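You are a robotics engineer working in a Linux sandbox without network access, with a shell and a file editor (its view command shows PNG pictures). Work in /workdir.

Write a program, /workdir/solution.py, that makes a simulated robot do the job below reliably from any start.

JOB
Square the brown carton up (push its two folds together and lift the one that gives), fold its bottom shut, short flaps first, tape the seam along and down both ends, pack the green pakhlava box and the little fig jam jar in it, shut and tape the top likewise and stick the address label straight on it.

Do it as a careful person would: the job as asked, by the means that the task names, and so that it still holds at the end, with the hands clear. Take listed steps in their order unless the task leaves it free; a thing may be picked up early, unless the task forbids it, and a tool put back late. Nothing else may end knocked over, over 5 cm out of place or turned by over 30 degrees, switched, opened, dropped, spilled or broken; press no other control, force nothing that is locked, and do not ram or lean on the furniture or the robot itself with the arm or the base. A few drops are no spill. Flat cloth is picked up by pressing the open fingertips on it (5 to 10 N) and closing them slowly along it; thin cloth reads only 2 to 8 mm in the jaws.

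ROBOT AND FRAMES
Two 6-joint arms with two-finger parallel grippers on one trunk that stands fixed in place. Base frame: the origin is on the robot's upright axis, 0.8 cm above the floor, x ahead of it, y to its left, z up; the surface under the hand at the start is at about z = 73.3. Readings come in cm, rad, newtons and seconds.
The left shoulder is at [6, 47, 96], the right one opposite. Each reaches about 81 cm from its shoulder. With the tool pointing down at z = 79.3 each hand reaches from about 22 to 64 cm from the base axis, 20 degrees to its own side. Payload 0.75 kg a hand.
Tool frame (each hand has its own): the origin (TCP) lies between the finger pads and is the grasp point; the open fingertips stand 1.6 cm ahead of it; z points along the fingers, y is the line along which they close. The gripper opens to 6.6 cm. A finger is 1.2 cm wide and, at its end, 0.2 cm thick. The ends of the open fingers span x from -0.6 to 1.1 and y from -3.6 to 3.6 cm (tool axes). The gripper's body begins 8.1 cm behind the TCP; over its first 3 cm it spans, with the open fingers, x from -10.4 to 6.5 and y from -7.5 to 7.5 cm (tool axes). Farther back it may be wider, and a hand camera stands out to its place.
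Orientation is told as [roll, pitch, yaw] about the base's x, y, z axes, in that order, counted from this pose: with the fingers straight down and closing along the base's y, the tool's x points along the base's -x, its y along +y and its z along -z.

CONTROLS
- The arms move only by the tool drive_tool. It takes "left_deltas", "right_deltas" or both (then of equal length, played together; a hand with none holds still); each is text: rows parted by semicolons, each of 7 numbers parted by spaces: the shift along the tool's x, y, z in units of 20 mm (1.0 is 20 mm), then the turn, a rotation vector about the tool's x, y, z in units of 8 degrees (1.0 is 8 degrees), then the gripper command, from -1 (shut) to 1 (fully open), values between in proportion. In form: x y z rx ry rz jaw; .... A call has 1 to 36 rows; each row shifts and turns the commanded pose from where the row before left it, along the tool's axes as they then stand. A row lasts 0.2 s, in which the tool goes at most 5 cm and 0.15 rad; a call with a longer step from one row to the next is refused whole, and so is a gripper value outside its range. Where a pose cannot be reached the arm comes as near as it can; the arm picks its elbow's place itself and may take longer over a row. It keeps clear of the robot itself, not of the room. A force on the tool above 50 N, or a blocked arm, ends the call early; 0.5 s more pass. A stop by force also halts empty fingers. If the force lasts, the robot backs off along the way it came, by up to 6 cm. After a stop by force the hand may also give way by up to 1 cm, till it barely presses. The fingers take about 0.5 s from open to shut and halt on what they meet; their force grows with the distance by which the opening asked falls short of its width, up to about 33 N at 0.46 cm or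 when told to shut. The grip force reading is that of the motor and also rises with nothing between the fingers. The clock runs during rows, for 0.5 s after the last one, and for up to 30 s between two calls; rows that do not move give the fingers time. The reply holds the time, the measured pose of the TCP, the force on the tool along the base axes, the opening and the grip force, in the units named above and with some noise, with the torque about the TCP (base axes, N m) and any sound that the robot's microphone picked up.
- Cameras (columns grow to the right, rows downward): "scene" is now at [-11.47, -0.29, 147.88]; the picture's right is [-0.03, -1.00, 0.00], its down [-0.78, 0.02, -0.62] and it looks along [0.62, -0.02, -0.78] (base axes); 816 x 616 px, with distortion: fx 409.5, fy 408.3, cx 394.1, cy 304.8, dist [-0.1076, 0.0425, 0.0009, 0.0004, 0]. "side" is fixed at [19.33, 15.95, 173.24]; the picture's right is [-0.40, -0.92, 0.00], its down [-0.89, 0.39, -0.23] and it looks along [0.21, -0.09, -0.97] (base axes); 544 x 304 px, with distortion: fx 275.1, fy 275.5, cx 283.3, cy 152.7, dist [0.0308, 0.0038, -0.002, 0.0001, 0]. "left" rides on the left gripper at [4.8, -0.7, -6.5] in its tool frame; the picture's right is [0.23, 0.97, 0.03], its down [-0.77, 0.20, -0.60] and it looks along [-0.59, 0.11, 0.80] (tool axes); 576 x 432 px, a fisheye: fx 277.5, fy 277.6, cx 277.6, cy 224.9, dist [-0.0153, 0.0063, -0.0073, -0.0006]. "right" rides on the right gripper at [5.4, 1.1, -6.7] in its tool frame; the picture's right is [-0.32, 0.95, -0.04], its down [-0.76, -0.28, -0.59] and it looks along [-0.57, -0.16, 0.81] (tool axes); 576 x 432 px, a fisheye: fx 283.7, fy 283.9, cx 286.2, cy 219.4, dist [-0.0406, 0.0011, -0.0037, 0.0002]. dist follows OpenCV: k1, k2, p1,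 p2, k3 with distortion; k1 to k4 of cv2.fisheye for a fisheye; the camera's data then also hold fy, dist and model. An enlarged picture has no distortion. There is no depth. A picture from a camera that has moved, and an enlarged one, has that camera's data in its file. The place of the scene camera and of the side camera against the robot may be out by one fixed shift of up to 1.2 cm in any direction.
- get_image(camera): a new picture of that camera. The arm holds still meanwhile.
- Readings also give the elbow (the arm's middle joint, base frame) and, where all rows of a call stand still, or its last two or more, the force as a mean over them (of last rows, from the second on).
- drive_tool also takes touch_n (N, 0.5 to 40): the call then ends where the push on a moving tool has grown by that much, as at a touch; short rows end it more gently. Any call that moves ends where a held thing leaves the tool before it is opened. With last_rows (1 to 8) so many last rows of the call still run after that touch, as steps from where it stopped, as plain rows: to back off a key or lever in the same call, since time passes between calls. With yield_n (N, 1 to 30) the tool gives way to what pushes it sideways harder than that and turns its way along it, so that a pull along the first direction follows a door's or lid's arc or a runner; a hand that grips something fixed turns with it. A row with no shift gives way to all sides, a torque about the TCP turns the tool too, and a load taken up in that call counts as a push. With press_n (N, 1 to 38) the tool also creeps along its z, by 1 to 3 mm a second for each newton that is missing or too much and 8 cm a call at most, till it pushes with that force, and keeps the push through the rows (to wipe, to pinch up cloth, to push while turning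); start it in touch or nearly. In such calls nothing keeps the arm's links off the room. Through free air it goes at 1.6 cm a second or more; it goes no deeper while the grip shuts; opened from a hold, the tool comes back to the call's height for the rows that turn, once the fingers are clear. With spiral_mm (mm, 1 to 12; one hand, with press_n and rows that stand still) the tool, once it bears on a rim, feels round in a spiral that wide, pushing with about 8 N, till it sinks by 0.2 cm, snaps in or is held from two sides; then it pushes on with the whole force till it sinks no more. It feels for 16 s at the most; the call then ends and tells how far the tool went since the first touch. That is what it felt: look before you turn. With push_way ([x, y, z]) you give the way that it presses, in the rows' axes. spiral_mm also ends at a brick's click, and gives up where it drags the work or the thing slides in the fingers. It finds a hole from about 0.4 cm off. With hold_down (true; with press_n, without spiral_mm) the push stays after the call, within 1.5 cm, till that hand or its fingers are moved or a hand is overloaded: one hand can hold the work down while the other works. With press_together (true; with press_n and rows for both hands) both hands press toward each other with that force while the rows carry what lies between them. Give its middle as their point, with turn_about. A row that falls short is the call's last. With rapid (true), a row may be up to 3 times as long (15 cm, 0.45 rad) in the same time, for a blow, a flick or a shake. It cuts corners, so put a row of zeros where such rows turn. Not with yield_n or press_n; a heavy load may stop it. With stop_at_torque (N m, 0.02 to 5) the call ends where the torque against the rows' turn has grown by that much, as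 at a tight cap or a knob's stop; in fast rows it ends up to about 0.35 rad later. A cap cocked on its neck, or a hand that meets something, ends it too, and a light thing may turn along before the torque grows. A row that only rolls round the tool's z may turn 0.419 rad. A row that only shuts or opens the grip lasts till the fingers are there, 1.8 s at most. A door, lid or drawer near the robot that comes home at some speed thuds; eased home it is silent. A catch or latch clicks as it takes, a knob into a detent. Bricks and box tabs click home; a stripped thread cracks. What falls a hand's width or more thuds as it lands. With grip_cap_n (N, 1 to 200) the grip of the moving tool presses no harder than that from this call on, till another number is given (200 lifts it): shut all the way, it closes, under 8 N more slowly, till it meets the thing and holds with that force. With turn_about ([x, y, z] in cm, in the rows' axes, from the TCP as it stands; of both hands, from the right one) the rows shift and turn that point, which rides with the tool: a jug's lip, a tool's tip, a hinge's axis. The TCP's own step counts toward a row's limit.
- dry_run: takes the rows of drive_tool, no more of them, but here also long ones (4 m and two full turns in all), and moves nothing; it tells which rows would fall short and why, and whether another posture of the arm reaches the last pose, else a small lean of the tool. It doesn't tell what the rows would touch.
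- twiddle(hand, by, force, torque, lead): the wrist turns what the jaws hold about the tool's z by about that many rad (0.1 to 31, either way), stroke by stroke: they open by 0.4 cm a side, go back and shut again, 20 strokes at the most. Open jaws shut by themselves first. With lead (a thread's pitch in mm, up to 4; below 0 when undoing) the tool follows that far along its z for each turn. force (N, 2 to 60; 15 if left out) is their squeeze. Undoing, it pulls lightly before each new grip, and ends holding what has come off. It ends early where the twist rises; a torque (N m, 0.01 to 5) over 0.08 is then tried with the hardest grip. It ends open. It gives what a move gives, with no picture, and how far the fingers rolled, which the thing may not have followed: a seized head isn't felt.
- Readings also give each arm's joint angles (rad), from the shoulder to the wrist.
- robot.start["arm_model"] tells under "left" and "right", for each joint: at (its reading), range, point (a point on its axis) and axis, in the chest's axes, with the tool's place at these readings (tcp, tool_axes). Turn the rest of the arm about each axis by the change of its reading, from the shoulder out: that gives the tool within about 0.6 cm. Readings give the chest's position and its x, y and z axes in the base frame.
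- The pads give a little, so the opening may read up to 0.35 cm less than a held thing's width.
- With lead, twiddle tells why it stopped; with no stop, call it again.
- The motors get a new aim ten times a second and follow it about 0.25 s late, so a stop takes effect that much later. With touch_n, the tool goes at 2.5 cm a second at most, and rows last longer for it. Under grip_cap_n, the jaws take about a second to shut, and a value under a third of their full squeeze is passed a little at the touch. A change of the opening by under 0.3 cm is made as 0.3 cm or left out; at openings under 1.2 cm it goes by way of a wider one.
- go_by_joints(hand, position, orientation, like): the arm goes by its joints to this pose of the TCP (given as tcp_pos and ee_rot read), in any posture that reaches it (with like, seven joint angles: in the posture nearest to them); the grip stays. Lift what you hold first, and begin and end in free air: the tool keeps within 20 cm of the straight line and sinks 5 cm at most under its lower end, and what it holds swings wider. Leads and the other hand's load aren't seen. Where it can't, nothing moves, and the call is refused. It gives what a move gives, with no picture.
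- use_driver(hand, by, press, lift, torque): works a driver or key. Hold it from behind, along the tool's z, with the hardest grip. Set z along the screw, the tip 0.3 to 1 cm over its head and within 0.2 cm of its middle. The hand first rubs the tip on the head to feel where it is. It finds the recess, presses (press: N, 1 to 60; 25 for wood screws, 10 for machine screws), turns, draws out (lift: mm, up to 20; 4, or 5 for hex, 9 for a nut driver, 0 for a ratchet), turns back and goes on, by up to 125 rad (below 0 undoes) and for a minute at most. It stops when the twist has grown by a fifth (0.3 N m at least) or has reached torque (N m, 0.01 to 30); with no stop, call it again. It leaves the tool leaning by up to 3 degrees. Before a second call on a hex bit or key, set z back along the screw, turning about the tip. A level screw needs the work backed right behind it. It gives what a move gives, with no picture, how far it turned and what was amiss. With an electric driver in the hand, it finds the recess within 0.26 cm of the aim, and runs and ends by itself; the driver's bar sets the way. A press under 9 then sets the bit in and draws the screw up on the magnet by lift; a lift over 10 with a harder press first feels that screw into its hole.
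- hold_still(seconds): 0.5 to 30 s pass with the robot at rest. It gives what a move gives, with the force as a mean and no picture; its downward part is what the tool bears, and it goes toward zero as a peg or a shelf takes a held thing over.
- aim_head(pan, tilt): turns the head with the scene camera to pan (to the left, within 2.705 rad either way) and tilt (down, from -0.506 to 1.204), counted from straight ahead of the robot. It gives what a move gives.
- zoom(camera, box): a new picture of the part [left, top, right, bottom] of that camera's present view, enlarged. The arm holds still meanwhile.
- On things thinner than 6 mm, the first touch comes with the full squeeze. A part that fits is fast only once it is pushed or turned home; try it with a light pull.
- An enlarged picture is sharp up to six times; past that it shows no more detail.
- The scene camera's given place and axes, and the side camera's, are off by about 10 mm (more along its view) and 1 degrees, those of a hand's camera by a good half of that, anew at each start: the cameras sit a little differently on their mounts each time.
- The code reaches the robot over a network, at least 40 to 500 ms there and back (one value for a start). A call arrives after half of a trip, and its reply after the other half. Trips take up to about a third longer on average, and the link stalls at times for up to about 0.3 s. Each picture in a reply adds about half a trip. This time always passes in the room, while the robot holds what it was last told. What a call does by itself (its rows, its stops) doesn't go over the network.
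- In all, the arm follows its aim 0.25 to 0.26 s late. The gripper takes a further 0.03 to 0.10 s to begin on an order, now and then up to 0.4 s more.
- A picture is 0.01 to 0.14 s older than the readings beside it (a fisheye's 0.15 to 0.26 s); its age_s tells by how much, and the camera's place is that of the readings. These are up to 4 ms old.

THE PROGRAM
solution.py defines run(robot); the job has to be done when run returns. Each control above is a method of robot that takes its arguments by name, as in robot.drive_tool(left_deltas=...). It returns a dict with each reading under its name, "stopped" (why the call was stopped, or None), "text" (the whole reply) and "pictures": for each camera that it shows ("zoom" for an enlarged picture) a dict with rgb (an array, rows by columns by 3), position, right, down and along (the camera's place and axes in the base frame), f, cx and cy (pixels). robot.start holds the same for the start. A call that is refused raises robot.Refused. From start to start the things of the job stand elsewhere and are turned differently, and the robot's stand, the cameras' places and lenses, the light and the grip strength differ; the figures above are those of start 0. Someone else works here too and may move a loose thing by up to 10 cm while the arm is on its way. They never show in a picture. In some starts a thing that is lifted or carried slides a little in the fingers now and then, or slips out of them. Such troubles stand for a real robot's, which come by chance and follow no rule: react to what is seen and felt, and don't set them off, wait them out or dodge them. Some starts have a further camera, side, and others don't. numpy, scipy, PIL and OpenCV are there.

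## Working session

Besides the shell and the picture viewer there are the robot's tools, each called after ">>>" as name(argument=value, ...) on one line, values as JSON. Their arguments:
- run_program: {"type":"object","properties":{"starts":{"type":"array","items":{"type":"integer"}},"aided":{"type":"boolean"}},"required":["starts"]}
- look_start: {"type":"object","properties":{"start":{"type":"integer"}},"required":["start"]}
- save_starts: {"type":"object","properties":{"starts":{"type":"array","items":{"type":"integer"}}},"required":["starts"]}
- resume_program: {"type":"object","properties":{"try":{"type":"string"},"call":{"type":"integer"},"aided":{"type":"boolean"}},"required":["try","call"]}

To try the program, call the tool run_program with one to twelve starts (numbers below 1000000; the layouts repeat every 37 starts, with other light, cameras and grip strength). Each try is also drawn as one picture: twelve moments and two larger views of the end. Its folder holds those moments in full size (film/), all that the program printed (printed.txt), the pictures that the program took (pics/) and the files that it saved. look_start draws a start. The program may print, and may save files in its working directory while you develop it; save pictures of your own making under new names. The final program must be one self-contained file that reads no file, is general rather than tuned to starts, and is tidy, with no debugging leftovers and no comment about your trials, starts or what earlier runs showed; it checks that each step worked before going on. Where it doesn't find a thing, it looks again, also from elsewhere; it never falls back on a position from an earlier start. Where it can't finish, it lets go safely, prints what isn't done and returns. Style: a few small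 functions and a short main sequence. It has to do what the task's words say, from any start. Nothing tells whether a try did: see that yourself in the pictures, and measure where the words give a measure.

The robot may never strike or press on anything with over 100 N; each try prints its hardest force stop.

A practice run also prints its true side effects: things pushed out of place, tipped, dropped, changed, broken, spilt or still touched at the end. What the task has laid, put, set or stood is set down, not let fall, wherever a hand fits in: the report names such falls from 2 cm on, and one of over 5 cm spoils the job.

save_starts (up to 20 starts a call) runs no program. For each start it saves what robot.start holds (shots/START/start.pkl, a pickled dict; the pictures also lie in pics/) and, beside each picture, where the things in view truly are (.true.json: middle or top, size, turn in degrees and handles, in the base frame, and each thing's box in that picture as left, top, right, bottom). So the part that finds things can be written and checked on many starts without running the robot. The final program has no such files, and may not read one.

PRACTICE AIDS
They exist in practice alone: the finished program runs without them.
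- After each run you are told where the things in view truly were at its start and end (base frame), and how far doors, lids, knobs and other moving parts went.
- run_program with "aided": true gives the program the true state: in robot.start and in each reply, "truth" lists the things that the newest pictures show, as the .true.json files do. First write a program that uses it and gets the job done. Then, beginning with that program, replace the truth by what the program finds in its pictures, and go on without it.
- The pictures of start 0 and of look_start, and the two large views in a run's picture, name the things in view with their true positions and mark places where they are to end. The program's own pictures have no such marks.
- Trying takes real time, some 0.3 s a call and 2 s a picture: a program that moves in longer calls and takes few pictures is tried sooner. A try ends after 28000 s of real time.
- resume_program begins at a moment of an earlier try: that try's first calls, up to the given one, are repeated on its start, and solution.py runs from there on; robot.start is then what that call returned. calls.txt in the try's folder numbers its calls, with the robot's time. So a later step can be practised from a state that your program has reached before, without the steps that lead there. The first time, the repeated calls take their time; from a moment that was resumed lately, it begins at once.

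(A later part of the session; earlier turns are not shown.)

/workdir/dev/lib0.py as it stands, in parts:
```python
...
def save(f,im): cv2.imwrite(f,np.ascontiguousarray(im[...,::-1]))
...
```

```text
truly, at the start (base frame, cm): brown carton middle [42.7, -6.4, 73.5], turned -105.0 degrees; green pakhlava box middle [35.9, 32.4, 75.0], turned 25.0 degrees; brown carton inside top [38.4, -5.2, 81.2], turned -105.0 degrees; little fig jam jar middle [33.4, 21.2, 75.8], turned -84.0 degrees; address label middle [49.7, 30.7, 80.8], turned -91.0 degrees; brown carton front bottom flap middle [34.1, -4.1, 73.5], turned to 0.0 degrees (shut 90.0, open 0.0); brown carton left bottom flap middle [35.4, -0.8, 74.1], turned to 0.0 degrees (shut 90.0, open 0.0); brown carton left wall middle [43.6, -3.0, 74.1], turned to 2.0 degrees (shut 90.0, open 0.0); brown carton back bottom flap middle [30.3, -18.6, 74.4], turned to 0.0 degrees (shut 90.0, open 0.0); brown carton back wall middle [38.8, -20.8, 74.4], turned to 178.0 degrees (shut 90.0, open 0.0); brown carton left top flap middle [51.8, -5.2, 74.1], turned to 0.0 degrees (shut 90.0, open 0.0); brown carton front top flap middle [51.3, -8.7, 73.5], turned to 0.0 degrees (shut 90.0, open 0.0); brown carton back top flap middle [47.4, -23.1, 74.4], turned to 0.0 degrees (shut 90.0, open 0.0); label feeder middle [52.3, 30.7, 77.1], turned -91.0 degrees
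truly, at the end (base frame, cm): brown carton middle [48.7, -10.0, 78.6], turned -58.0 degrees; green pakhlava box middle [40.7, -11.1, 75.7], turned -58.0 degrees; brown carton inside top [42.2, -14.1, 74.1], turned -58.0 degrees; little fig jam jar middle [46.5, -20.0, 76.5], turned -18.0 degrees; address label middle [44.8, -13.8, 83.8], turned -147.0 degrees; brown carton right top flap middle [46.1, -20.3, 83.2], turned to 90.0 degrees (shut 90.0, open 0.0); label feeder middle [52.3, 30.7, 77.1], turned -91.0 degrees; red tape gun middle [46.8, -43.0, 76.2], turned -17.0 degrees; brown carton back top flap middle [38.9, -16.1, 83.6], turned to 90.2 degrees (shut 90.0, open 0.0); brown carton right wall middle [48.2, -23.5, 78.6], turned to 90.0 degrees (shut 90.0, open 0.0); brown carton back wall middle [35.7, -18.2, 78.6], turned to 90.0 degrees (shut 90.0, open 0.0); brown carton front top flap middle [45.5, -12.0, 83.6], turned to 90.3 degrees (shut 90.0, open 0.0); brown carton left top flap middle [38.3, -7.8, 83.2], turned to 90.0 degrees (shut 90.0, open 0.0); brown carton back bottom flap middle [38.9, -16.1, 73.5], turned to 90.0 degrees (shut 90.0, open 0.0); brown carton front bottom flap middle [45.5, -12.0, 73.5], turned to 90.0 degrees (shut 90.0, open 0.0); brown carton left wall middle [36.2, -4.6, 78.6], turned to 90.0 degrees (shut 90.0, open 0.0)
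truly, parts that move: brown carton front bottom flap turns from 90 (shut) to 0 (open) degrees: 0 at the start, -1.8 to 90.3 on the way, 90 at the end; brown carton left bottom flap turns from 90 (shut) to 0 (open) degrees: 0 at the start, 0 to 118.2 on the way, 89.7 at the end; brown carton left wall turns from 90 (shut) to 0 (open) degrees: 2 at the start, 2 to 135 on the way, 90 at the end; brown carton back bottom flap turns from 90 (shut) to 0 (open) degrees: 0 at the start, -1.6 to 90.3 on the way, 90 at the end; brown carton back wall turns from 90 (shut) to 0 (open) degrees: 178 at the start, 45 to 178 on the way, 90 at the end; brown carton left top flap turns from 90 (shut) to 0 (open) degrees: 0 at the start, 0 to 118.6 on the way, 90 at the end; brown carton front top flap turns from 90 (shut) to 0 (open) degrees: 0 at the start, -40.2 to 90.3 on the way, 90.3 at the end; brown carton back top flap turns from 90 (shut) to 0 (open) degrees: 0 at the start, -34.8 to 90.3 on the way, 90.2 at the end
The carton is packed, taped at both ends and labelled.

start 2009: the program ran to its end; ended at 1257 s after 433 calls; force stops 0; side effects: none; picture: runs/141_start2009/film.png
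truly, at the start (base frame, cm): brown carton middle [46.3, -9.0, 73.3], turned -101.0 degrees; green pakhlava box middle [44.0, 29.9, 74.7], turned -10.0 degrees; brown carton inside top [41.9, -8.1, 81.0], turned -101.0 degrees; little fig jam jar middle [44.6, 20.8, 75.6], turned -114.0 degrees; address label middle [59.9, 21.0, 80.6], turned -87.0 degrees; brown carton left bottom flap middle [38.7, -3.9, 73.9], turned to 0.0 degrees (shut 90.0, open 0.0); brown carton front bottom flap middle [37.6, -7.2, 73.3], turned to 0.0 degrees (shut 90.0, open 0.0); brown carton left wall middle [47.0, -5.5, 73.9], turned to 2.0 degrees (shut 90.0, open 0.0); brown carton back bottom flap middle [34.6, -21.9, 74.2], turned to 0.0 degrees (shut 90.0, open 0.0); brown carton back wall middle [43.3, -23.7, 74.2], turned to 178.0 degrees (shut 90.0, open 0.0); brown carton left top flap middle [55.3, -7.2, 73.9], turned to 0.0 degrees (shut 90.0, open 0.0); brown carton front top flap middle [55.0, -10.7, 73.3], turned to 0.0 degrees (shut 90.0, open 0.0); brown carton back top flap middle [52.0, -25.4, 74.2], turned to 0.0 degrees (shut 90.0, open 0.0); label feeder middle [62.5, 21.1, 76.9], turned -87.0 degrees
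truly, at the end (base frame, cm): brown carton middle [49.9, -8.8, 78.4], turned -54.0 degrees; green pakhlava box middle [41.7, -10.1, 75.4], turned -53.0 degrees; brown carton inside top [43.7, -13.3, 73.9], turned -54.0 degrees; little fig jam jar middle [48.1, -18.7, 76.4], turned -124.0 degrees; address label middle [45.9, -12.6, 83.6], turned -142.0 degrees; brown carton right top flap middle [48.1, -19.2, 83.0], turned to 90.0 degrees (shut 90.0, open 0.0); brown carton back top flap middle [40.5, -15.5, 83.4], turned to 90.2 degrees (shut 90.0, open 0.0); brown carton right wall middle [50.3, -22.3, 78.4], turned to 90.6 degrees (shut 90.0, open 0.0); red tape gun middle [50.8, -43.9, 76.0], turned -40.0 degrees; brown carton back wall middle [37.4, -17.8, 78.4], turned to 89.4 degrees (shut 90.0, open 0.0); brown carton front top flap middle [46.8, -11.0, 83.4], turned to 90.3 degrees (shut 90.0, open 0.0); label feeder middle [62.5, 21.1, 76.9], turned -87.0 degrees; brown carton left top flap middle [39.2, -7.4, 83.0], turned to 90.0 degrees (shut 90.0, open 0.0); brown carton back bottom flap middle [40.5, -15.5, 73.3], turned to 90.0 degrees (shut 90.0, open 0.0); brown carton front bottom flap middle [46.8, -11.0, 73.3], turned to 90.0 degrees (shut 90.0, open 0.0); brown carton left wall middle [37.0, -4.3, 78.4], turned to 90.6 degrees (shut 90.0, open 0.0)
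truly, parts that move: brown carton left bottom flap turns from 90 (shut) to 0 (open) degrees: 0 at the start, 0 to 117.5 on the way, 89.7 at the end; brown carton front bottom flap turns from 90 (shut) to 0 (open) degrees: 0 at the start, 0 to 90.3 on the way, 90 at the end; brown carton left wall turns from 90 (shut) to 0 (open) degrees: 2 at the start, 2 to 135 on the way, 90.6 at the end; brown carton back bottom flap turns from 90 (shut) to 0 (open) degrees: 0 at the start, -0.8 to 90.3 on the way, 90 at the end; brown carton back wall turns from 90 (shut) to 0 (open) degrees: 178 at the start, 45 to 178 on the way, 89.4 at the end; brown carton left top flap turns from 90 (shut) to 0 (open) degrees: 0 at the start, 0 to 118.2 on the way, 90 at the end; brown carton front top flap turns from 90 (shut) to 0 (open) degrees: 0 at the start, -38.7 to 90.3 on the way, 90.3 at the end; brown carton back top flap turns from 90 (shut) to 0 (open) degrees: 0 at the start, -34 to 90.3 on the way, 90.2 at the end
The carton is packed, taped at both ends and labelled.

start 2013: the program ran to its end; ended at 1232 s after 456 calls; force stops 0; side effects: none; picture: runs/141_start2013/film.png
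truly, at the start (base frame, cm): brown carton middle [44.9, -9.4, 73.5], turned -78.0 degrees; green pakhlava box middle [34.9, 31.1, 75.1], turned 1.0 degrees; brown carton inside top [40.5, -10.4, 81.2], turned -78.0 degrees; little fig jam jar middle [40.9, 22.6, 75.8], turned -119.0 degrees; address label middle [51.7, 26.5, 80.9], turned -94.0 degrees; brown carton left bottom flap middle [35.8, -7.8, 74.2], turned to 0.0 degrees (shut 90.0, open 0.0); label feeder middle [54.3, 26.3, 77.1], turned -94.0 degrees; brown carton front bottom flap middle [36.2, -11.3, 73.5], turned to 0.0 degrees (shut 90.0, open 0.0); brown carton left wall middle [44.1, -6.0, 74.2], turned to 2.0 degrees (shut 90.0, open 0.0); brown carton back bottom flap middle [39.4, -26.0, 74.5], turned to 0.0 degrees (shut 90.0, open 0.0); brown carton back wall middle [48.1, -24.1, 74.5], turned to 178.0 degrees (shut 90.0, open 0.0); brown carton left top flap middle [52.4, -4.2, 74.2], turned to 0.0 degrees (shut 90.0, open 0.0); brown carton front top flap middle [53.5, -7.5, 73.5], turned to 0.0 degrees (shut 90.0, open 0.0); brown carton back top flap middle [56.7, -22.2, 74.5], turned to 0.0 degrees (shut 90.0, open 0.0)
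truly, at the end (base frame, cm): brown carton middle [49.1, -8.6, 78.6], turned -57.0 degrees; green pakhlava box middle [40.7, -9.8, 75.8], turned -57.0 degrees; brown carton inside top [42.6, -12.7, 74.2], turned -57.0 degrees; little fig jam jar middle [46.6, -18.7, 76.5], turned -147.0 degrees; address label middle [44.8, -12.3, 83.9], turned -147.0 degrees; brown carton right top flap middle [46.6, -18.9, 83.3], turned to 90.0 degrees (shut 90.0, open 0.0); label feeder middle [54.3, 26.3, 77.1], turned -94.0 degrees; brown carton back top flap middle [39.4, -14.8, 83.7], turned to 90.2 degrees (shut 90.0, open 0.0); brown carton right wall middle [48.7, -22.1, 78.6], turned to 90.0 degrees (shut 90.0, open 0.0); red tape gun middle [52.9, -43.9, 76.3], turned 48.0 degrees; brown carton back wall middle [36.1, -16.9, 78.6], turned to 90.0 degrees (shut 90.0, open 0.0); brown carton front top flap middle [45.9, -10.6, 83.7], turned to 90.3 degrees (shut 90.0, open 0.0); brown carton left top flap middle [38.6, -6.5, 83.3], turned to 90.0 degrees (shut 90.0, open 0.0); brown carton back bottom flap middle [39.4, -14.8, 73.5], turned to 90.0 degrees (shut 90.0, open 0.0); brown carton front bottom flap middle [45.9, -10.6, 73.5], turned to 90.0 degrees (shut 90.0, open 0.0); brown carton left wall middle [36.5, -3.3, 78.6], turned to 90.0 degrees (shut 90.0, open 0.0)
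truly, parts that move: brown carton left bottom flap turns from 90 (shut) to 0 (open) degrees: 0 at the start, 0 to 118.3 on the way, 89.7 at the end; brown carton front bottom flap turns from 90 (shut) to 0 (open) degrees: 0 at the start, -0.4 to 90.3 on the way, 90 at the end; brown carton left wall turns from 90 (shut) to 0 (open) degrees: 2 at the start, 2 to 135 on the way, 90 at the end; brown carton back bottom flap turns from 90 (shut) to 0 (open) degrees: 0 at the start, -0.6 to 90.3 on the way, 90 at the end; brown carton back wall turns from 90 (shut) to 0 (open) degrees: 178 at the start, 45 to 178 on the way, 90 at the end; brown carton left top flap turns from 90 (shut) to 0 (open) degrees: 0 at the start, 0 to 118.3 on the way, 90 at the end; brown carton front top flap turns from 90 (shut) to 0 (open) degrees: 0 at the start, -38.5 to 90.3 on the way, 90.3 at the end; brown carton back top flap turns from 90 (shut) to 0 (open) degrees: 0 at the start, -33.3 to 90.3 on the way, 90.2 at the end
The carton is packed, taped at both ends and labelled.

start 2017: the program ran to its end; ended at 1064 s after 405 calls; force stops 0; side effects: none; picture: runs/141_start2017/film.png
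truly, at the start (base frame, cm): brown carton middle [35.8, -1.9, 73.4], turned -77.0 degrees; green pakhlava box middle [32.8, 35.6, 74.9], turned -9.0 degrees; brown carton inside top [31.4, -2.9, 81.1], turned -77.0 degrees; little fig jam jar middle [37.6, 24.9, 75.8], turned -67.0 degrees; address label middle [49.4, 33.5, 80.7], turned -84.0 degrees; brown carton left wall middle [35.0, 1.5, 74.1], turned to 2.0 degrees (shut 90.0, open 0.0); brown carton left bottom flap middle [26.7, -0.4, 74.1], turned to 0.0 degrees (shut 90.0, open 0.0); brown carton left top flap middle [43.3, 3.5, 74.1], turned to 0.0 degrees (shut 90.0, open 0.0); brown carton front bottom flap middle [27.1, -3.9, 73.4], turned to 0.0 degrees (shut 90.0, open 0.0); brown carton front top flap middle [44.4, 0.1, 73.4], turned to 0.0 degrees (shut 90.0, open 0.0); brown carton back wall middle [39.2, -16.5, 74.3], turned to 178.0 degrees (shut 90.0, open 0.0); label feeder middle [51.9, 33.7, 77.0], turned -84.0 degrees; brown carton back bottom flap middle [30.5, -18.5, 74.3], turned to 0.0 degrees (shut 90.0, open 0.0); brown carton back top flap middle [47.8, -14.5, 74.3], turned to 0.0 degrees (shut 90.0, open 0.0); red tape gun middle [45.0, -36.4, 76.1], turned -4.0 degrees
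truly, at the end (base frame, cm): brown carton middle [49.7, -8.9, 78.5], turned -59.0 degrees; green pakhlava box middle [41.0, -9.5, 75.6], turned -59.0 degrees; brown carton inside top [43.1, -12.9, 74.0], turned -59.0 degrees; little fig jam jar middle [46.6, -18.6, 76.5], turned -157.0 degrees; address label middle [45.2, -12.2, 83.7], turned -149.0 degrees; brown carton right top flap middle [47.0, -19.2, 83.1], turned to 90.0 degrees (shut 90.0, open 0.0); red tape gun middle [45.4, -36.3, 76.1], turned -3.0 degrees; label feeder middle [51.9, 33.7, 77.0], turned -84.0 degrees; brown carton right wall middle [48.9, -22.4, 78.5], turned to 89.8 degrees (shut 90.0, open 0.0); brown carton back top flap middle [39.8, -14.9, 83.5], turned to 90.3 degrees (shut 90.0, open 0.0); brown carton back wall middle [36.6, -16.9, 78.5], turned to 90.2 degrees (shut 90.0, open 0.0); brown carton front top flap middle [46.4, -10.9, 83.5], turned to 90.3 degrees (shut 90.0, open 0.0); brown carton left top flap middle [39.3, -6.6, 83.1], turned to 90.0 degrees (shut 90.0, open 0.0); brown carton back bottom flap middle [39.8, -14.9, 73.4], turned to 90.0 degrees (shut 90.0, open 0.0); brown carton front bottom flap middle [46.4, -10.9, 73.4], turned to 90.0 degrees (shut 90.0, open 0.0); brown carton left wall middle [37.3, -3.4, 78.5], turned to 89.8 degrees (shut 90.0, open 0.0)
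truly, parts that move: brown carton left wall turns from 90 (shut) to 0 (open) degrees: 2 at the start, 2 to 135 on the way, 89.8 at the end; brown carton left bottom flap turns from 90 (shut) to 0 (open) degrees: 0 at the start, 0 to 114.7 on the way, 89.7 at the end; brown carton left top flap turns from 90 (shut) to 0 (open) degrees: 0 at the start, 0 to 114.3 on the way, 90 at the end; brown carton front bottom flap turns from 90 (shut) to 0 (open) degrees: 0 at the start, -4.5 to 90.3 on the way, 90 at the end; brown carton front top flap turns from 90 (shut) to 0 (open) degrees: 0 at the start, -36.6 to 90.3 on the way, 90.3 at the end; brown carton back wall turns from 90 (shut) to 0 (open) degrees: 178 at the start, 45 to 178 on the way, 90.2 at the end; brown carton back bottom flap turns from 90 (shut) to 0 (open) degrees: 0 at the start, -0.7 to 90.3 on the way, 90 at the end; brown carton back top flap turns from 90 (shut) to 0 (open) degrees: 0 at the start, -33.6 to 90.3 on the way, 90.3 at the end
The carton is packed, taped at both ends and labelled.

start 2020: the program ran to its end; ended at 1057 s after 405 calls; force stops 0; side effects: none; picture: runs/141_start2020/film.png
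truly, at the start (base frame, cm): brown carton middle [37.3, 1.8, 74.3], turned -82.0 degrees; green pakhlava box middle [32.4, 34.6, 75.9], turned -5.0 degrees; brown carton inside top [32.8, 1.1, 82.0], turned -82.0 degrees; little fig jam jar middle [36.2, 23.2, 76.8], turned -109.0 degrees; address label middle [51.3, 27.8, 81.7], turned -69.0 degrees; brown carton left bottom flap middle [28.3, 4.0, 75.0], turned to 0.0 degrees (shut 90.0, open 0.0); brown carton front bottom flap middle [28.5, 0.5, 74.3], turned to 0.0 degrees (shut 90.0, open 0.0); brown carton left wall middle [36.8, 5.2, 75.0], turned to 2.0 degrees (shut 90.0, open 0.0); brown carton back bottom flap middle [30.6, -14.3, 75.3], turned to 0.0 degrees (shut 90.0, open 0.0); label feeder middle [53.8, 28.7, 77.9], turned -69.0 degrees; brown carton back wall middle [39.4, -13.1, 75.3], turned to 178.0 degrees (shut 90.0, open 0.0); brown carton left top flap middle [45.2, 6.5, 75.0], turned to 0.0 degrees (shut 90.0, open 0.0); brown carton front top flap middle [46.0, 3.0, 74.3], turned to 0.0 degrees (shut 90.0, open 0.0); brown carton back top flap middle [48.2, -11.8, 75.3], turned to 0.0 degrees (shut 90.0, open 0.0)
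truly, at the end (base frame, cm): brown carton middle [49.0, -7.6, 79.4], turned -54.0 degrees; green pakhlava box middle [41.1, -9.3, 76.5], turned -54.0 degrees; brown carton inside top [42.8, -12.1, 75.0], turned -54.0 degrees; little fig jam jar middle [47.0, -17.7, 77.5], turned -120.0 degrees; address label middle [45.2, -11.6, 84.7], turned -143.0 degrees; brown carton right top flap middle [47.2, -18.1, 84.1], turned to 90.0 degrees (shut 90.0, open 0.0); red tape gun middle [49.2, -39.4, 77.1], turned 75.0 degrees; label feeder middle [53.8, 28.7, 77.9], turned -69.0 degrees; brown carton back top flap middle [39.7, -14.4, 84.5], turned to 90.2 degrees (shut 90.0, open 0.0); brown carton right wall middle [49.4, -21.2, 79.4], turned to 89.8 degrees (shut 90.0, open 0.0); brown carton back wall middle [36.6, -16.7, 79.4], turned to 90.2 degrees (shut 90.0, open 0.0); brown carton front top flap middle [46.0, -9.9, 84.5], turned to 90.3 degrees (shut 90.0, open 0.0); brown carton left top flap middle [38.5, -6.2, 84.1], turned to 90.0 degrees (shut 90.0, open 0.0); brown carton back bottom flap middle [39.7, -14.4, 74.3], turned to 90.0 degrees (shut 90.0, open 0.0); brown carton front bottom flap middle [46.0, -9.9, 74.3], turned to 90.0 degrees (shut 90.0, open 0.0); brown carton left wall middle [36.3, -3.1, 79.4], turned to 89.8 degrees (shut 90.0, open 0.0)
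truly, parts that move: brown carton left bottom flap turns from 90 (shut) to 0 (open) degrees: 0 at the start, 0 to 116.6 on the way, 89.7 at the end; brown carton front bottom flap turns from 90 (shut) to 0 (open) degrees: 0 at the start, -0.1 to 90.3 on the way, 90 at the end; brown carton left wall turns from 90 (shut) to 0 (open) degrees: 2 at the start, 2 to 135 on the way, 89.8 at the end; brown carton back bottom flap turns from 90 (shut) to 0 (open) degrees: 0 at the start, -0.4 to 90.3 on the way, 90 at the end; brown carton back wall turns from 90 (shut) to 0 (open) degrees: 178 at the start, 45 to 178 on the way, 90.2 at the end; brown carton left top flap turns from 90 (shut) to 0 (open) degrees: 0 at the start, 0 to 115.9 on the way, 90 at the end; brown carton front top flap turns from 90 (shut) to 0 (open) degrees: 0 at the start, -36.6 to 90.3 on the way, 90.3 at the end; brown carton back top flap turns from 90 (shut) to 0 (open) degrees: 0 at the start, -32.6 to 90.3 on the way, 90.2 at the end
The carton is packed, taped at both ends and labelled.

start 2022: the program ran to its end; ended at 1109 s after 413 calls; force stops 0; side effects: none; picture: runs/141_start2022/film.png
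truly, at the start (base frame, cm): brown carton middle [38.6, -3.4, 74.5], turned -85.0 degrees; green pakhlava box middle [34.1, 32.8, 76.0], turned -3.0 degrees; brown carton inside top [34.2, -3.8, 82.2], turned -85.0 degrees; little fig jam jar middle [34.9, 19.3, 76.7], turned -89.0 degrees; address label middle [47.2, 26.4, 81.8], turned -88.0 degrees; label feeder middle [49.8, 26.5, 78.1], turned -88.0 degrees; brown carton left bottom flap middle [29.9, -0.7, 75.1], turned to 0.0 degrees (shut 90.0, open 0.0); brown carton front bottom flap middle [29.8, -4.2, 74.5], turned to 0.0 degrees (shut 90.0, open 0.0); brown carton left wall middle [38.3, 0.1, 75.1], turned to 2.0 degrees (shut 90.0, open 0.0); brown carton back bottom flap middle [31.1, -19.1, 75.4], turned to 0.0 degrees (shut 90.0, open 0.0); brown carton back wall middle [39.9, -18.4, 75.4], turned to 178.0 degrees (shut 90.0, open 0.0); brown carton left top flap middle [46.8, 0.8, 75.1], turned to 0.0 degrees (shut 90.0, open 0.0); brown carton front top flap middle [47.5, -2.7, 74.5], turned to 0.0 degrees (shut 90.0, open 0.0); brown carton back top flap middle [48.8, -17.6, 75.4], turned to 0.0 degrees (shut 90.0, open 0.0)
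truly, at the end (base frame, cm): brown carton middle [48.8, -8.3, 79.6], turned -57.0 degrees; green pakhlava box middle [40.6, -10.0, 76.7], turned -58.0 degrees; brown carton inside top [42.3, -12.5, 75.1], turned -57.0 degrees; little fig jam jar middle [46.1, -18.6, 77.4], turned -120.0 degrees; address label middle [45.0, -11.6, 84.8], turned -146.0 degrees; brown carton right top flap middle [46.3, -18.7, 84.2], turned to 90.0 degrees (shut 90.0, open 0.0); label feeder middle [49.8, 26.5, 78.1], turned -88.0 degrees; red tape gun middle [48.6, -45.1, 77.2], turned -17.0 degrees; brown carton back top flap middle [39.1, -14.6, 84.6], turned to 90.2 degrees (shut 90.0, open 0.0); brown carton right wall middle [48.3, -21.9, 79.6], turned to 89.7 degrees (shut 90.0, open 0.0); brown carton back wall middle [35.9, -16.7, 79.6], turned to 90.3 degrees (shut 90.0, open 0.0); brown carton front top flap middle [45.6, -10.4, 84.6], turned to 90.3 degrees (shut 90.0, open 0.0); brown carton right bottom flap middle [46.3, -18.7, 74.9], turned to 89.7 degrees (shut 90.0, open 0.0); brown carton left top flap middle [38.3, -6.3, 84.2], turned to 90.0 degrees (shut 90.0, open 0.0); brown carton back bottom flap middle [39.1, -14.6, 74.5], turned to 90.0 degrees (shut 90.0, open 0.0); brown carton front bottom flap middle [45.6, -10.4, 74.5], turned to 90.0 degrees (shut 90.0, open 0.0)
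truly, parts that move: brown carton left bottom flap turns from 90 (shut) to 0 (open) degrees: 0 at the start, 0 to 116.1 on the way, 89.7 at the end; brown carton front bottom flap turns from 90 (shut) to 0 (open) degrees: 0 at the start, -5.6 to 90.3 on the way, 90 at the end; brown carton left wall turns from 90 (shut) to 0 (open) degrees: 2 at the start, 2 to 135 on the way, 89.7 at the end; brown carton back bottom flap turns from 90 (shut) to 0 (open) degrees: 0 at the start, -0.6 to 90.3 on the way, 90 at the end; brown carton back wall turns from 90 (shut) to 0 (open) degrees: 178 at the start, 45 to 178 on the way, 90.3 at the end; brown carton left top flap turns from 90 (shut) to 0 (open) degrees: 0 at the start, 0 to 114.4 on the way, 90 at the end; brown carton front top flap turns from 90 (shut) to 0 (open) degrees: 0 at the start, -39.1 to 90.3 on the way, 90.3 at the end; brown carton back top flap turns from 90 (shut) to 0 (open) degrees: 0 at the start, -36.3 to 90.3 on the way, 90.2 at the end
The carton is packed, taped at both ends and labelled.

start 2025: the program ran to its end; ended at 1108 s after 393 calls; force stops 0; side effects: none; picture: runs/141_start2025/film.png
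truly, at the start (base frame, cm): brown carton middle [47.2, -10.3, 74.5], turned -118.0 degrees; green pakhlava box middle [46.7, 26.7, 76.0], turned 23.0 degrees; brown carton inside top [43.2, -8.2, 82.1], turned -118.0 degrees; little fig jam jar middle [46.4, 14.7, 76.8], turned -71.0 degrees; address label middle [59.1, 20.8, 81.8], turned -72.0 degrees; brown carton left bottom flap middle [41.3, -3.2, 75.1], turned to 0.0 degrees (shut 90.0, open 0.0); label feeder middle [61.6, 21.6, 78.0], turned -72.0 degrees; brown carton back bottom flap middle [32.3, -19.3, 75.4], turned to 0.0 degrees (shut 90.0, open 0.0); brown carton front bottom flap middle [39.3, -6.1, 74.5], turned to 0.0 degrees (shut 90.0, open 0.0); brown carton left wall middle [48.8, -7.2, 75.1], turned to 2.0 degrees (shut 90.0, open 0.0); brown carton back wall middle [40.1, -23.5, 75.4], turned to 178.0 degrees (shut 90.0, open 0.0); brown carton back top flap middle [47.9, -27.7, 75.4], turned to 0.0 degrees (shut 90.0, open 0.0); brown carton left top flap middle [56.3, -11.2, 75.1], turned to 0.0 degrees (shut 90.0, open 0.0); brown carton front top flap middle [55.0, -14.5, 74.5], turned to 0.0 degrees (shut 90.0, open 0.0)
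truly, at the end (base frame, cm): brown carton middle [49.6, -8.6, 79.5], turned -56.0 degrees; green pakhlava box middle [41.4, -9.9, 76.7], turned -56.0 degrees; brown carton inside top [43.2, -12.9, 75.1], turned -56.0 degrees; little fig jam jar middle [47.2, -18.6, 77.6], turned 6.0 degrees; address label middle [45.4, -12.5, 84.8], turned -147.0 degrees; brown carton right top flap middle [47.2, -19.0, 84.2], turned to 90.0 degrees (shut 90.0, open 0.0); brown carton back top flap middle [39.9, -15.0, 84.6], turned to 90.2 degrees (shut 90.0, open 0.0); brown carton right wall middle [49.3, -22.2, 79.5], turned to 90.0 degrees (shut 90.0, open 0.0); red tape gun middle [50.7, -48.9, 77.2], turned -33.0 degrees; brown carton back wall middle [36.8, -17.1, 79.5], turned to 90.0 degrees (shut 90.0, open 0.0); brown carton front top flap middle [46.4, -10.7, 84.6], turned to 90.3 degrees (shut 90.0, open 0.0); label feeder middle [61.5, 21.6, 78.0], turned -72.0 degrees; brown carton left top flap middle [39.1, -6.7, 84.2], turned to 90.0 degrees (shut 90.0, open 0.0); brown carton back bottom flap middle [39.9, -15.0, 74.5], turned to 90.0 degrees (shut 90.0, open 0.0); brown carton front bottom flap middle [46.4, -10.7, 74.5], turned to 90.0 degrees (shut 90.0, open 0.0); brown carton left wall middle [36.9, -3.6, 79.5], turned to 90.0 degrees (shut 90.0, open 0.0)
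truly, parts that move: brown carton left bottom flap turns from 90 (shut) to 0 (open) degrees: 0 at the start, 0 to 117.5 on the way, 89.7 at the end; brown carton back bottom flap turns from 90 (shut) to 0 (open) degrees: 0 at the start, -1.6 to 90.3 on the way, 90 at the end; brown carton front bottom flap turns from 90 (shut) to 0 (open) degrees: 0 at the start, -2 to 90.3 on the way, 90 at the end; brown carton left wall turns from 90 (shut) to 0 (open) degrees: 2 at the start, 2 to 135 on the way, 90 at the end; brown carton back wall turns from 90 (shut) to 0 (open) degrees: 178 at the start, 45 to 178 on the way, 90 at the end; brown carton back top flap turns from 90 (shut) to 0 (open) degrees: 0 at the start, -34.5 to 90.3 on the way, 90.2 at the end; brown carton left top flap turns from 90 (shut) to 0 (open) degrees: 0 at the start, 0 to 117.8 on the way, 90 at the end; brown carton front top flap turns from 90 (shut) to 0 (open) degrees: 0 at the start, -39.2 to 90.3 on the way, 90.3 at the end
The carton is packed, taped at both ends and labelled.

start 2029: the program ran to its end; ended at 1203 s after 421 calls; force stops 0; side effects: none; picture: runs/141_start2029/film.png
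truly, at the start (base frame, cm): brown carton middle [37.2, -11.8, 73.9], turned 9.0 degrees; green pakhlava box middle [32.8, 39.3, 75.3], turned 26.0 degrees; brown carton inside top [38.0, -16.2, 81.6], turned 9.0 degrees; little fig jam jar middle [37.7, 26.6, 76.3], turned -84.0 degrees; address label middle [53.4, 36.0, 81.2], turned -94.0 degrees; brown carton left wall middle [33.8, -12.4, 74.5], turned to 2.0 degrees (shut 90.0, open 0.0); brown carton left top flap middle [32.4, -4.0, 74.5], turned to 0.0 degrees (shut 90.0, open 0.0); brown carton front top flap middle [35.8, -3.0, 73.9], turned to 0.0 degrees (shut 90.0, open 0.0); label feeder middle [56.0, 35.8, 77.5], turned -94.0 degrees; brown carton left bottom flap middle [35.2, -20.8, 74.5], turned to 0.0 degrees (shut 90.0, open 0.0); brown carton front bottom flap middle [38.7, -20.6, 73.9], turned to 0.0 degrees (shut 90.0, open 0.0); brown carton back top flap middle [50.6, -0.6, 74.8], turned to 0.0 degrees (shut 90.0, open 0.0); brown carton back wall middle [52.0, -9.4, 74.8], turned to 178.0 degrees (shut 90.0, open 0.0); brown carton back bottom flap middle [53.5, -18.1, 74.8], turned to 0.0 degrees (shut 90.0, open 0.0)
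truly, at the end (base frame, cm): brown carton middle [45.7, -7.7, 79.0], turned -57.0 degrees; green pakhlava box middle [37.8, -9.2, 76.0], turned -55.0 degrees; brown carton inside top [39.3, -11.9, 74.5], turned -57.0 degrees; little fig jam jar middle [43.3, -17.9, 77.0], turned 176.0 degrees; address label middle [41.8, -11.3, 84.2], turned -146.0 degrees; brown carton right top flap middle [43.4, -18.1, 83.6], turned to 90.0 degrees (shut 90.0, open 0.0); red tape gun middle [47.8, -37.4, 76.6], turned -41.0 degrees; brown carton right wall middle [45.4, -21.3, 79.0], turned to 90.1 degrees (shut 90.0, open 0.0); label feeder middle [56.0, 35.8, 77.5], turned -94.0 degrees; brown carton back top flap middle [36.1, -14.0, 84.0], turned to 90.2 degrees (shut 90.0, open 0.0); brown carton front top flap middle [42.5, -9.8, 84.0], turned to 90.3 degrees (shut 90.0, open 0.0); brown carton back wall middle [32.9, -16.1, 79.0], turned to 89.9 degrees (shut 90.0, open 0.0); brown carton left top flap middle [35.2, -5.8, 83.6], turned to 90.0 degrees (shut 90.0, open 0.0); brown carton back bottom flap middle [36.1, -14.0, 73.9], turned to 90.0 degrees (shut 90.0, open 0.0); brown carton front bottom flap middle [42.5, -9.8, 73.9], turned to 90.0 degrees (shut 90.0, open 0.0); brown carton left wall middle [33.1, -2.6, 79.0], turned to 90.1 degrees (shut 90.0, open 0.0)
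truly, parts that move: brown carton left wall turns from 90 (shut) to 0 (open) degrees: 2 at the start, 2 to 135 on the way, 90.1 at the end; brown carton left top flap turns from 90 (shut) to 0 (open) degrees: 0 at the start, 0 to 117.7 on the way, 90 at the end; brown carton front top flap turns from 90 (shut) to 0 (open) degrees: 0 at the start, -40.1 to 90.3 on the way, 90.3 at the end; brown carton left bottom flap turns from 90 (shut) to 0 (open) degrees: 0 at the start, 0 to 117.6 on the way, 89.7 at the end; brown carton front bottom flap turns from 90 (shut) to 0 (open) degrees: 0 at the start, -2.4 to 90.3 on the way, 90 at the end; brown carton back top flap turns from 90 (shut) to 0 (open) degrees: 0 at the start, -35.8 to 90.3 on the way, 90.2 at the end; brown carton back wall turns from 90 (shut) to 0 (open) degrees: 178 at the start, 45 to 178 on the way, 89.9 at the end; brown carton back bottom flap turns from 90 (shut) to 0 (open) degrees: 0 at the start, -2.4 to 90.3 on the way, 90 at the end
The carton is packed, taped at both ends and labelled.

start 2033: the program ran to its end; ended at 1220 s after 403 calls; force stops 0; side effects: none; picture: runs/141_start2033/film.png
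truly, at the start (base frame, cm): brown carton middle [41.9, -2.3, 74.3], turned -102.0 degrees; green pakhlava box middle [29.8, 34.2, 75.9], turned 9.0 degrees; brown carton inside top [37.5, -1.4, 82.0], turned -102.0 degrees; little fig jam jar middle [35.8, 16.8, 76.4], turned -94.0 degrees; address label middle [49.8, 28.4, 81.6], turned -111.0 degrees; brown carton left bottom flap middle [34.3, 2.8, 74.9], turned to 0.0 degrees (shut 90.0, open 0.0); brown carton front bottom flap middle [33.2, -0.5, 74.3], turned to 0.0 degrees (shut 90.0, open 0.0); brown carton left wall middle [42.6, 1.1, 74.9], turned to 2.0 degrees (shut 90.0, open 0.0); label feeder middle [52.2, 27.4, 77.9], turned -111.0 degrees; brown carton back bottom flap middle [30.1, -15.2, 75.2], turned to 0.0 degrees (shut 90.0, open 0.0); brown carton back wall middle [38.8, -17.0, 75.2], turned to 178.0 degrees (shut 90.0, open 0.0); brown carton left top flap middle [50.9, -0.6, 74.9], turned to 0.0 degrees (shut 90.0, open 0.0); brown carton front top flap middle [50.5, -4.2, 74.3], turned to 0.0 degrees (shut 90.0, open 0.0); brown carton back top flap middle [47.5, -18.8, 75.2], turned to 0.0 degrees (shut 90.0, open 0.0); carton leaflet middle [75.4, 0.9, 87.4], turned -86.0 degrees
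truly, at the end (base frame, cm): brown carton middle [45.7, -5.7, 79.3], turned -51.0 degrees; green pakhlava box middle [38.1, -8.1, 76.6], turned -51.0 degrees; brown carton inside top [39.7, -10.5, 74.9], turned -51.0 degrees; little fig jam jar middle [44.5, -16.0, 77.1], turned -100.0 degrees; address label middle [42.6, -9.5, 84.6], turned -140.0 degrees; label feeder middle [52.2, 27.4, 77.9], turned -111.0 degrees; brown carton right top flap middle [44.3, -16.2, 84.0], turned to 90.0 degrees (shut 90.0, open 0.0); red tape gun middle [53.1, -42.1, 77.0], turned 59.0 degrees; brown carton right wall middle [46.7, -19.2, 79.3], turned to 89.9 degrees (shut 90.0, open 0.0); brown carton back top flap middle [36.7, -12.9, 84.4], turned to 90.2 degrees (shut 90.0, open 0.0); brown carton back wall middle [33.7, -15.3, 79.4], turned to 90.1 degrees (shut 90.0, open 0.0); brown carton front top flap middle [42.7, -8.1, 84.4], turned to 90.3 degrees (shut 90.0, open 0.0); brown carton left top flap middle [35.1, -4.8, 84.0], turned to 90.0 degrees (shut 90.0, open 0.0); brown carton back bottom flap middle [36.7, -12.9, 74.3], turned to 90.0 degrees (shut 90.0, open 0.0); brown carton left wall middle [32.7, -1.8, 79.3], turned to 89.9 degrees (shut 90.0, open 0.0); brown carton front bottom flap middle [42.7, -8.1, 74.3], turned to 90.0 degrees (shut 90.0, open 0.0)
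truly, parts that move: brown carton left bottom flap turns from 90 (shut) to 0 (open) degrees: 0 at the start, 0 to 116.5 on the way, 89.7 at the end; brown carton front bottom flap turns from 90 (shut) to 0 (open) degrees: 0 at the start, 0 to 90.3 on the way, 90 at the end; brown carton left wall turns from 90 (shut) to 0 (open) degrees: 2 at the start, 2 to 135 on the way, 89.9 at the end; brown carton back bottom flap turns from 90 (shut) to 0 (open) degrees: 0 at the start, -0.1 to 90.3 on the way, 90 at the end; brown carton back wall turns from 90 (shut) to 0 (open) degrees: 178 at the start, 45 to 178 on the way, 90.1 at the end; brown carton left top flap turns from 90 (shut) to 0 (open) degrees: 0 at the start, 0 to 113.8 on the way, 90 at the end; brown carton front top flap turns from 90 (shut) to 0 (open) degrees: 0 at the start, -42.5 to 90.3 on the way, 90.3 at the end; brown carton back top flap turns from 90 (shut) to 0 (open) degrees: 0 at the start, -37.9 to 90.3 on the way, 90.2 at the end
The carton is packed, taped at both ends and labelled.
```

```bash
cd /workdir; python3 dev/tapeview.py 141 /tmp/t141.png; python3 - <<'E'
import glob,os,json
import numpy as np
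from PIL import Image, ImageDraw
ds=sorted(glob.glob('/workdir/runs/141_start*')); W,H=360,270; M=Image.new('RGB',(W*4,H*3))
for i,d in enumerate(ds):
    f=sorted(glob.glob(d+'/pics/*_zoom.png'))[-1]; im=Image.open(f).convert('RGB'); w,h=im.size
    im=im.crop((w*.2,h*.2,w*.8,h*.8)).resize((W,H)); ImageDraw.Draw(im).text((3,3),d.split('start')[-1],fill=(255,255,0)); M.paste(im,(i%4*W,i//4*H))
    L=[l.split() for l in open(d+'/calls.txt')]
    print(os.path.basename(d),len(L),'go_by_joints at',[l[0] for l in L if 'go_by_joints' in l])
M.save('/tmp/e141.png')
E
cmp solution.py final_141.py && cmp solution.py runs/141_start2000/solution.py && echo same; grep -n "open(\|pickle\|truth\|imwrite\|print(" solution.py; sed -n 555,658p src/e_steps.py
```

```text
141_start1005 ['248:93', '442:86']
141_start2000 ['261:95', '449:88']
141_start2004 ['252:93', '461:86']
141_start2007 ['247:94', '435:86']
141_start2009 ['261:94', '458:86']
141_start2013 ['292:94', '488:86']
141_start2017 ['245:94', '435:86']
141_start2020 ['245:95', '433:87']
141_start2022 ['261:94', '443:87']
141_start2025 ['239:95', '422:87']
141_start2029 ['270:95', '452:87']
141_start2033 ['245:94', '434:87']
141_start1005 416 go_by_joints at ['4', '6', '250', '252', '298']
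141_start2000 420 go_by_joints at ['4', '6', '111', '113', '197', '200', '363', '365']
141_start2004 430 go_by_joints at ['4', '6', '250', '252', '312']
141_start2007 406 go_by_joints at ['4', '6', '245', '247']
141_start2009 433 go_by_joints at ['4', '6', '348', '350', '421', '426']
141_start2013 456 go_by_joints at ['4', '6', '203', '206', '216', '219', '287', '289', '376', '378']
141_start2017 405 go_by_joints at ['4', '6', '207', '209', '291']
141_start2020 405 go_by_joints at ['4', '6']
141_start2022 413 go_by_joints at ['4', '6']
141_start2025 393 go_by_joints at ['4', '6']
141_start2029 421 go_by_joints at ['4', '6']
141_start2033 403 go_by_joints at ['4', '6', '243', '245']
same
1052:def footprint(frames, half_length, half_width):
1085:              tumbling_room(RIGHT, spots, job.blocks(GUN)) + 3, clearance(footprint(spots, END, SIDE), job.blocks(GUN)),
1086:              clearance(footprint(packs, END, SIDE), [PLATFORM, *items]), 7 - nearer / 3,
1201:        best = roomiest(reaches.max(0), clearance(footprint(flats, FOLD, BRIM), blocks).min(1) - 2, from_edge(job, flats[:, -1]) - 7,
1220:                        clearance(footprint(flats, FOLD, BRIM), blocks) - 1)
1642:    if clearance(footprint(job.pack_spot, END, SIDE), job.blocks(JAR)) < 2:
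1647:        set_down(job, LEFT, spots[roomiest(room(LEFT, spots, [arm.load.grip], others, WIDE_OPEN), clearance(footprint(spots, 4, 4), others),
1792:            print(f"Stopped: {trouble}. Not done: {'; '.join(name for name, *_ in STEPS[done:])}.")
1794:    print("The carton is packed, taped at both ends and labelled.")
def take_gun(job):
    arms = job.arms
    if not arms[RIGHT].load.name:
        if job.retry:
            right_gun(job)
        ways = close_in(job, GUN, lambda gun: {RIGHT: Way(gun @ TO_GUN, 5.5)})
        job.gun_places = job.gun_places or [job.things[GUN].frame]
        grip_gun(job, ways[RIGHT].poses)
        arms[RIGHT].load = Load(GUN, job.things.pop(GUN), GUN_GRIP, 0.55, GUN_BALLS, ROLLER)
        job.travel({RIGHT: Way(moved(arms[RIGHT].pose, [0, 0, 19, 0, -55, 0]))})  # held flat, it would droop in the fingers


def set_down(job, hand, frame):
    """Puts what the hand holds back on the table."""
    arms, load = job.arms, job.arms[hand].load
    poses = above(shift(z=0.2) @ frame @ (GUN_GRIP if load.name == GUN else load.grip), 10)
    job.travel({hand: Way(poses)})
    arms.move(hand, poses)
    arms[hand].load, job.things[load.name] = NO_LOAD, load.thing._replace(frame=frame)
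    arms.grip(hand, min(arms[hand].opening + 2.8, WIDE_OPEN))
    rise(job, 0, hand, back=10)


def lay_gun(job, frame):
    take_gun(job)
    set_down(job, RIGHT, frame)
    offset = difference(find(job, GUN), frame)
    if norm(offset[:3]) > 3 or norm(offset[3:]) > 18:
        raise Trouble("the tape gun did not come to lie in its place")


def move_gun_aside(job):
    """Lays the tape gun aside if it is in the way of the right hand, or of the flat carton as that is turned."""
    def spare(guns):
        return clearance(balls_at(inv(guns), balls), GUN_PARTS)

    gun = job.gun_places[0] if job.gun_places else job.things[GUN].frame
    aslant = abs(lacking_turn(job.carton)) > ASLANT
    flat = job.carton @ spin(Z, aslant * lacking_turn(job.carton))
    poses = [*flat @ at_fold(-1, [FOLD + 1.5, FOLD - 2], 0), *tumbling(RIGHT, job.work_spot[None])[0]]
    balls = np.vstack([*balls_at(np.array(poses), hand_balls(AJAR)), (*place(flat), aslant * (np.hypot(FOLD, BRIM) + 4))])
    if spare(gun) < 1:
        aside, yaw = grid(np.arange(18), np.arange(-30, 61, 10))
        spots = shift(*place(gun)) @ spot(0, -aside, 0, yaw)
        goal = spots[roomiest(spare(spots), room(RIGHT, spots, TO_GUN, job.limits, WIDE_OPEN), 3 - aside / 5 - abs(yaw - yaw_of(gun)) / 60,
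                              clearance(balls_at(spots, GUN_BALLS), job.limits + job.blocks(CARTON)))]
        lay_gun(job, goal)
        job.gun_places.append(goal)


def lay_tape(job):
    """Up the right end wall, along the seam and down the left end wall, where the blade cuts it."""
    def roll(stations, speed=4):
        push = np.array(stations)[:, 3:] @ seam[:3, [X, Z]].T
        arms.glide({RIGHT: Way(seam @ gun_at(stations) @ arm.load.grip, push=push),
                    LEFT: Way([arms[LEFT].pose] * len(push), push=18 * DOWN - push * (0.5, 0.5, 0))}, speed)
        return place(inv(seam) @ arm.at @ arm.nose)[[X, Z]] - stations[-1][:2]  # how far off the carton keeps the roller

    def to_seam(_):
        return {RIGHT: Way(job.rim @ gun_at(TAPE_START + TAPE_OVER + TAPE_ALONG + TAPE_ROUND) @ arm.load.grip),
                LEFT: Way(job.rim @ above(ON_SEAM, 7), WIDE_OPEN)}

    arms, arm = job.arms, job.arms[RIGHT]
    close_in(job, CARTON, to_seam)
    for slide, droop in ((0, 50), (2.5, 20)):
        find_gun_in_hand(job, slide, droop)
        job.travel(to_seam(job.carton))
    arms.move(LEFT, job.rim @ above(ON_SEAM, 6), push=np.outer([0, 18], DOWN), speed=6)
    seam = job.rim @ shift(y=(0, 0, 0.8, -0.8, 0)[job.retry])
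    seam = seam @ shift(0.7 * roll(TAPE_START, 3)[0])
    at_wall = roll(TAPE_UP, 3)[0]
    arms.snaps = 0
    for stations in (TAPE_OVER + TAPE_HOPS[0], *TAPE_HOPS[1:]):
        if roll(stations, 1.2)[0] < at_wall + 0.6:
            break
    seam = seam @ shift(z=roll(TAPE_ON)[1])
    arms.move(LEFT, job.rim @ [shift(-3, 0, 5) @ ON_SEAM, shift(-2, 1.5, 5.5) @ BESIDE_SEAM, BESIDE_SEAM], 5, np.outer([0, 0, 18], DOWN))
    job.upper_flaps[:] = 90
    for stations, drift in ((TAPE_ALONG, -0.3), (TAPE_ROUND, 0)):
        seam = seam @ shift(y=-0.8 * roller_beside_seam(job) - drift)
        roll(stations)
    for stations in (TAPE_BACK + TAPE_DOWN[0], *TAPE_DOWN[1:]):
        if roll(np.multiply(stations, (1, 1, 1, 1 + job.retry / 6, 1)), 1.5)[1] < 1.2:
            break
    in_one_piece, arms.snaps = not arms.snaps, 0
    for station in TAPE_CUT:
        roll([station])
        if arms.snaps:
            break
    roll(TAPE_OFF, 6)
    arms.move(LEFT, job.rim @ shift([-2, -5], [1.5, 3], 5.5) @ BESIDE_SEAM)
    return in_one_piece


def tape_seam(job):
    if not job.arms[RIGHT].load.name:
        fetch_back(job)
    take_gun(job)
    in_one_piece = lay_tape(job)
    attempt(job, lay_gun, job.gun_places[0 if job.stance == TOP_UP else -1])
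    check_tape(job)
    if not in_one_piece:
        raise Trouble("the tape tore on the way")
```

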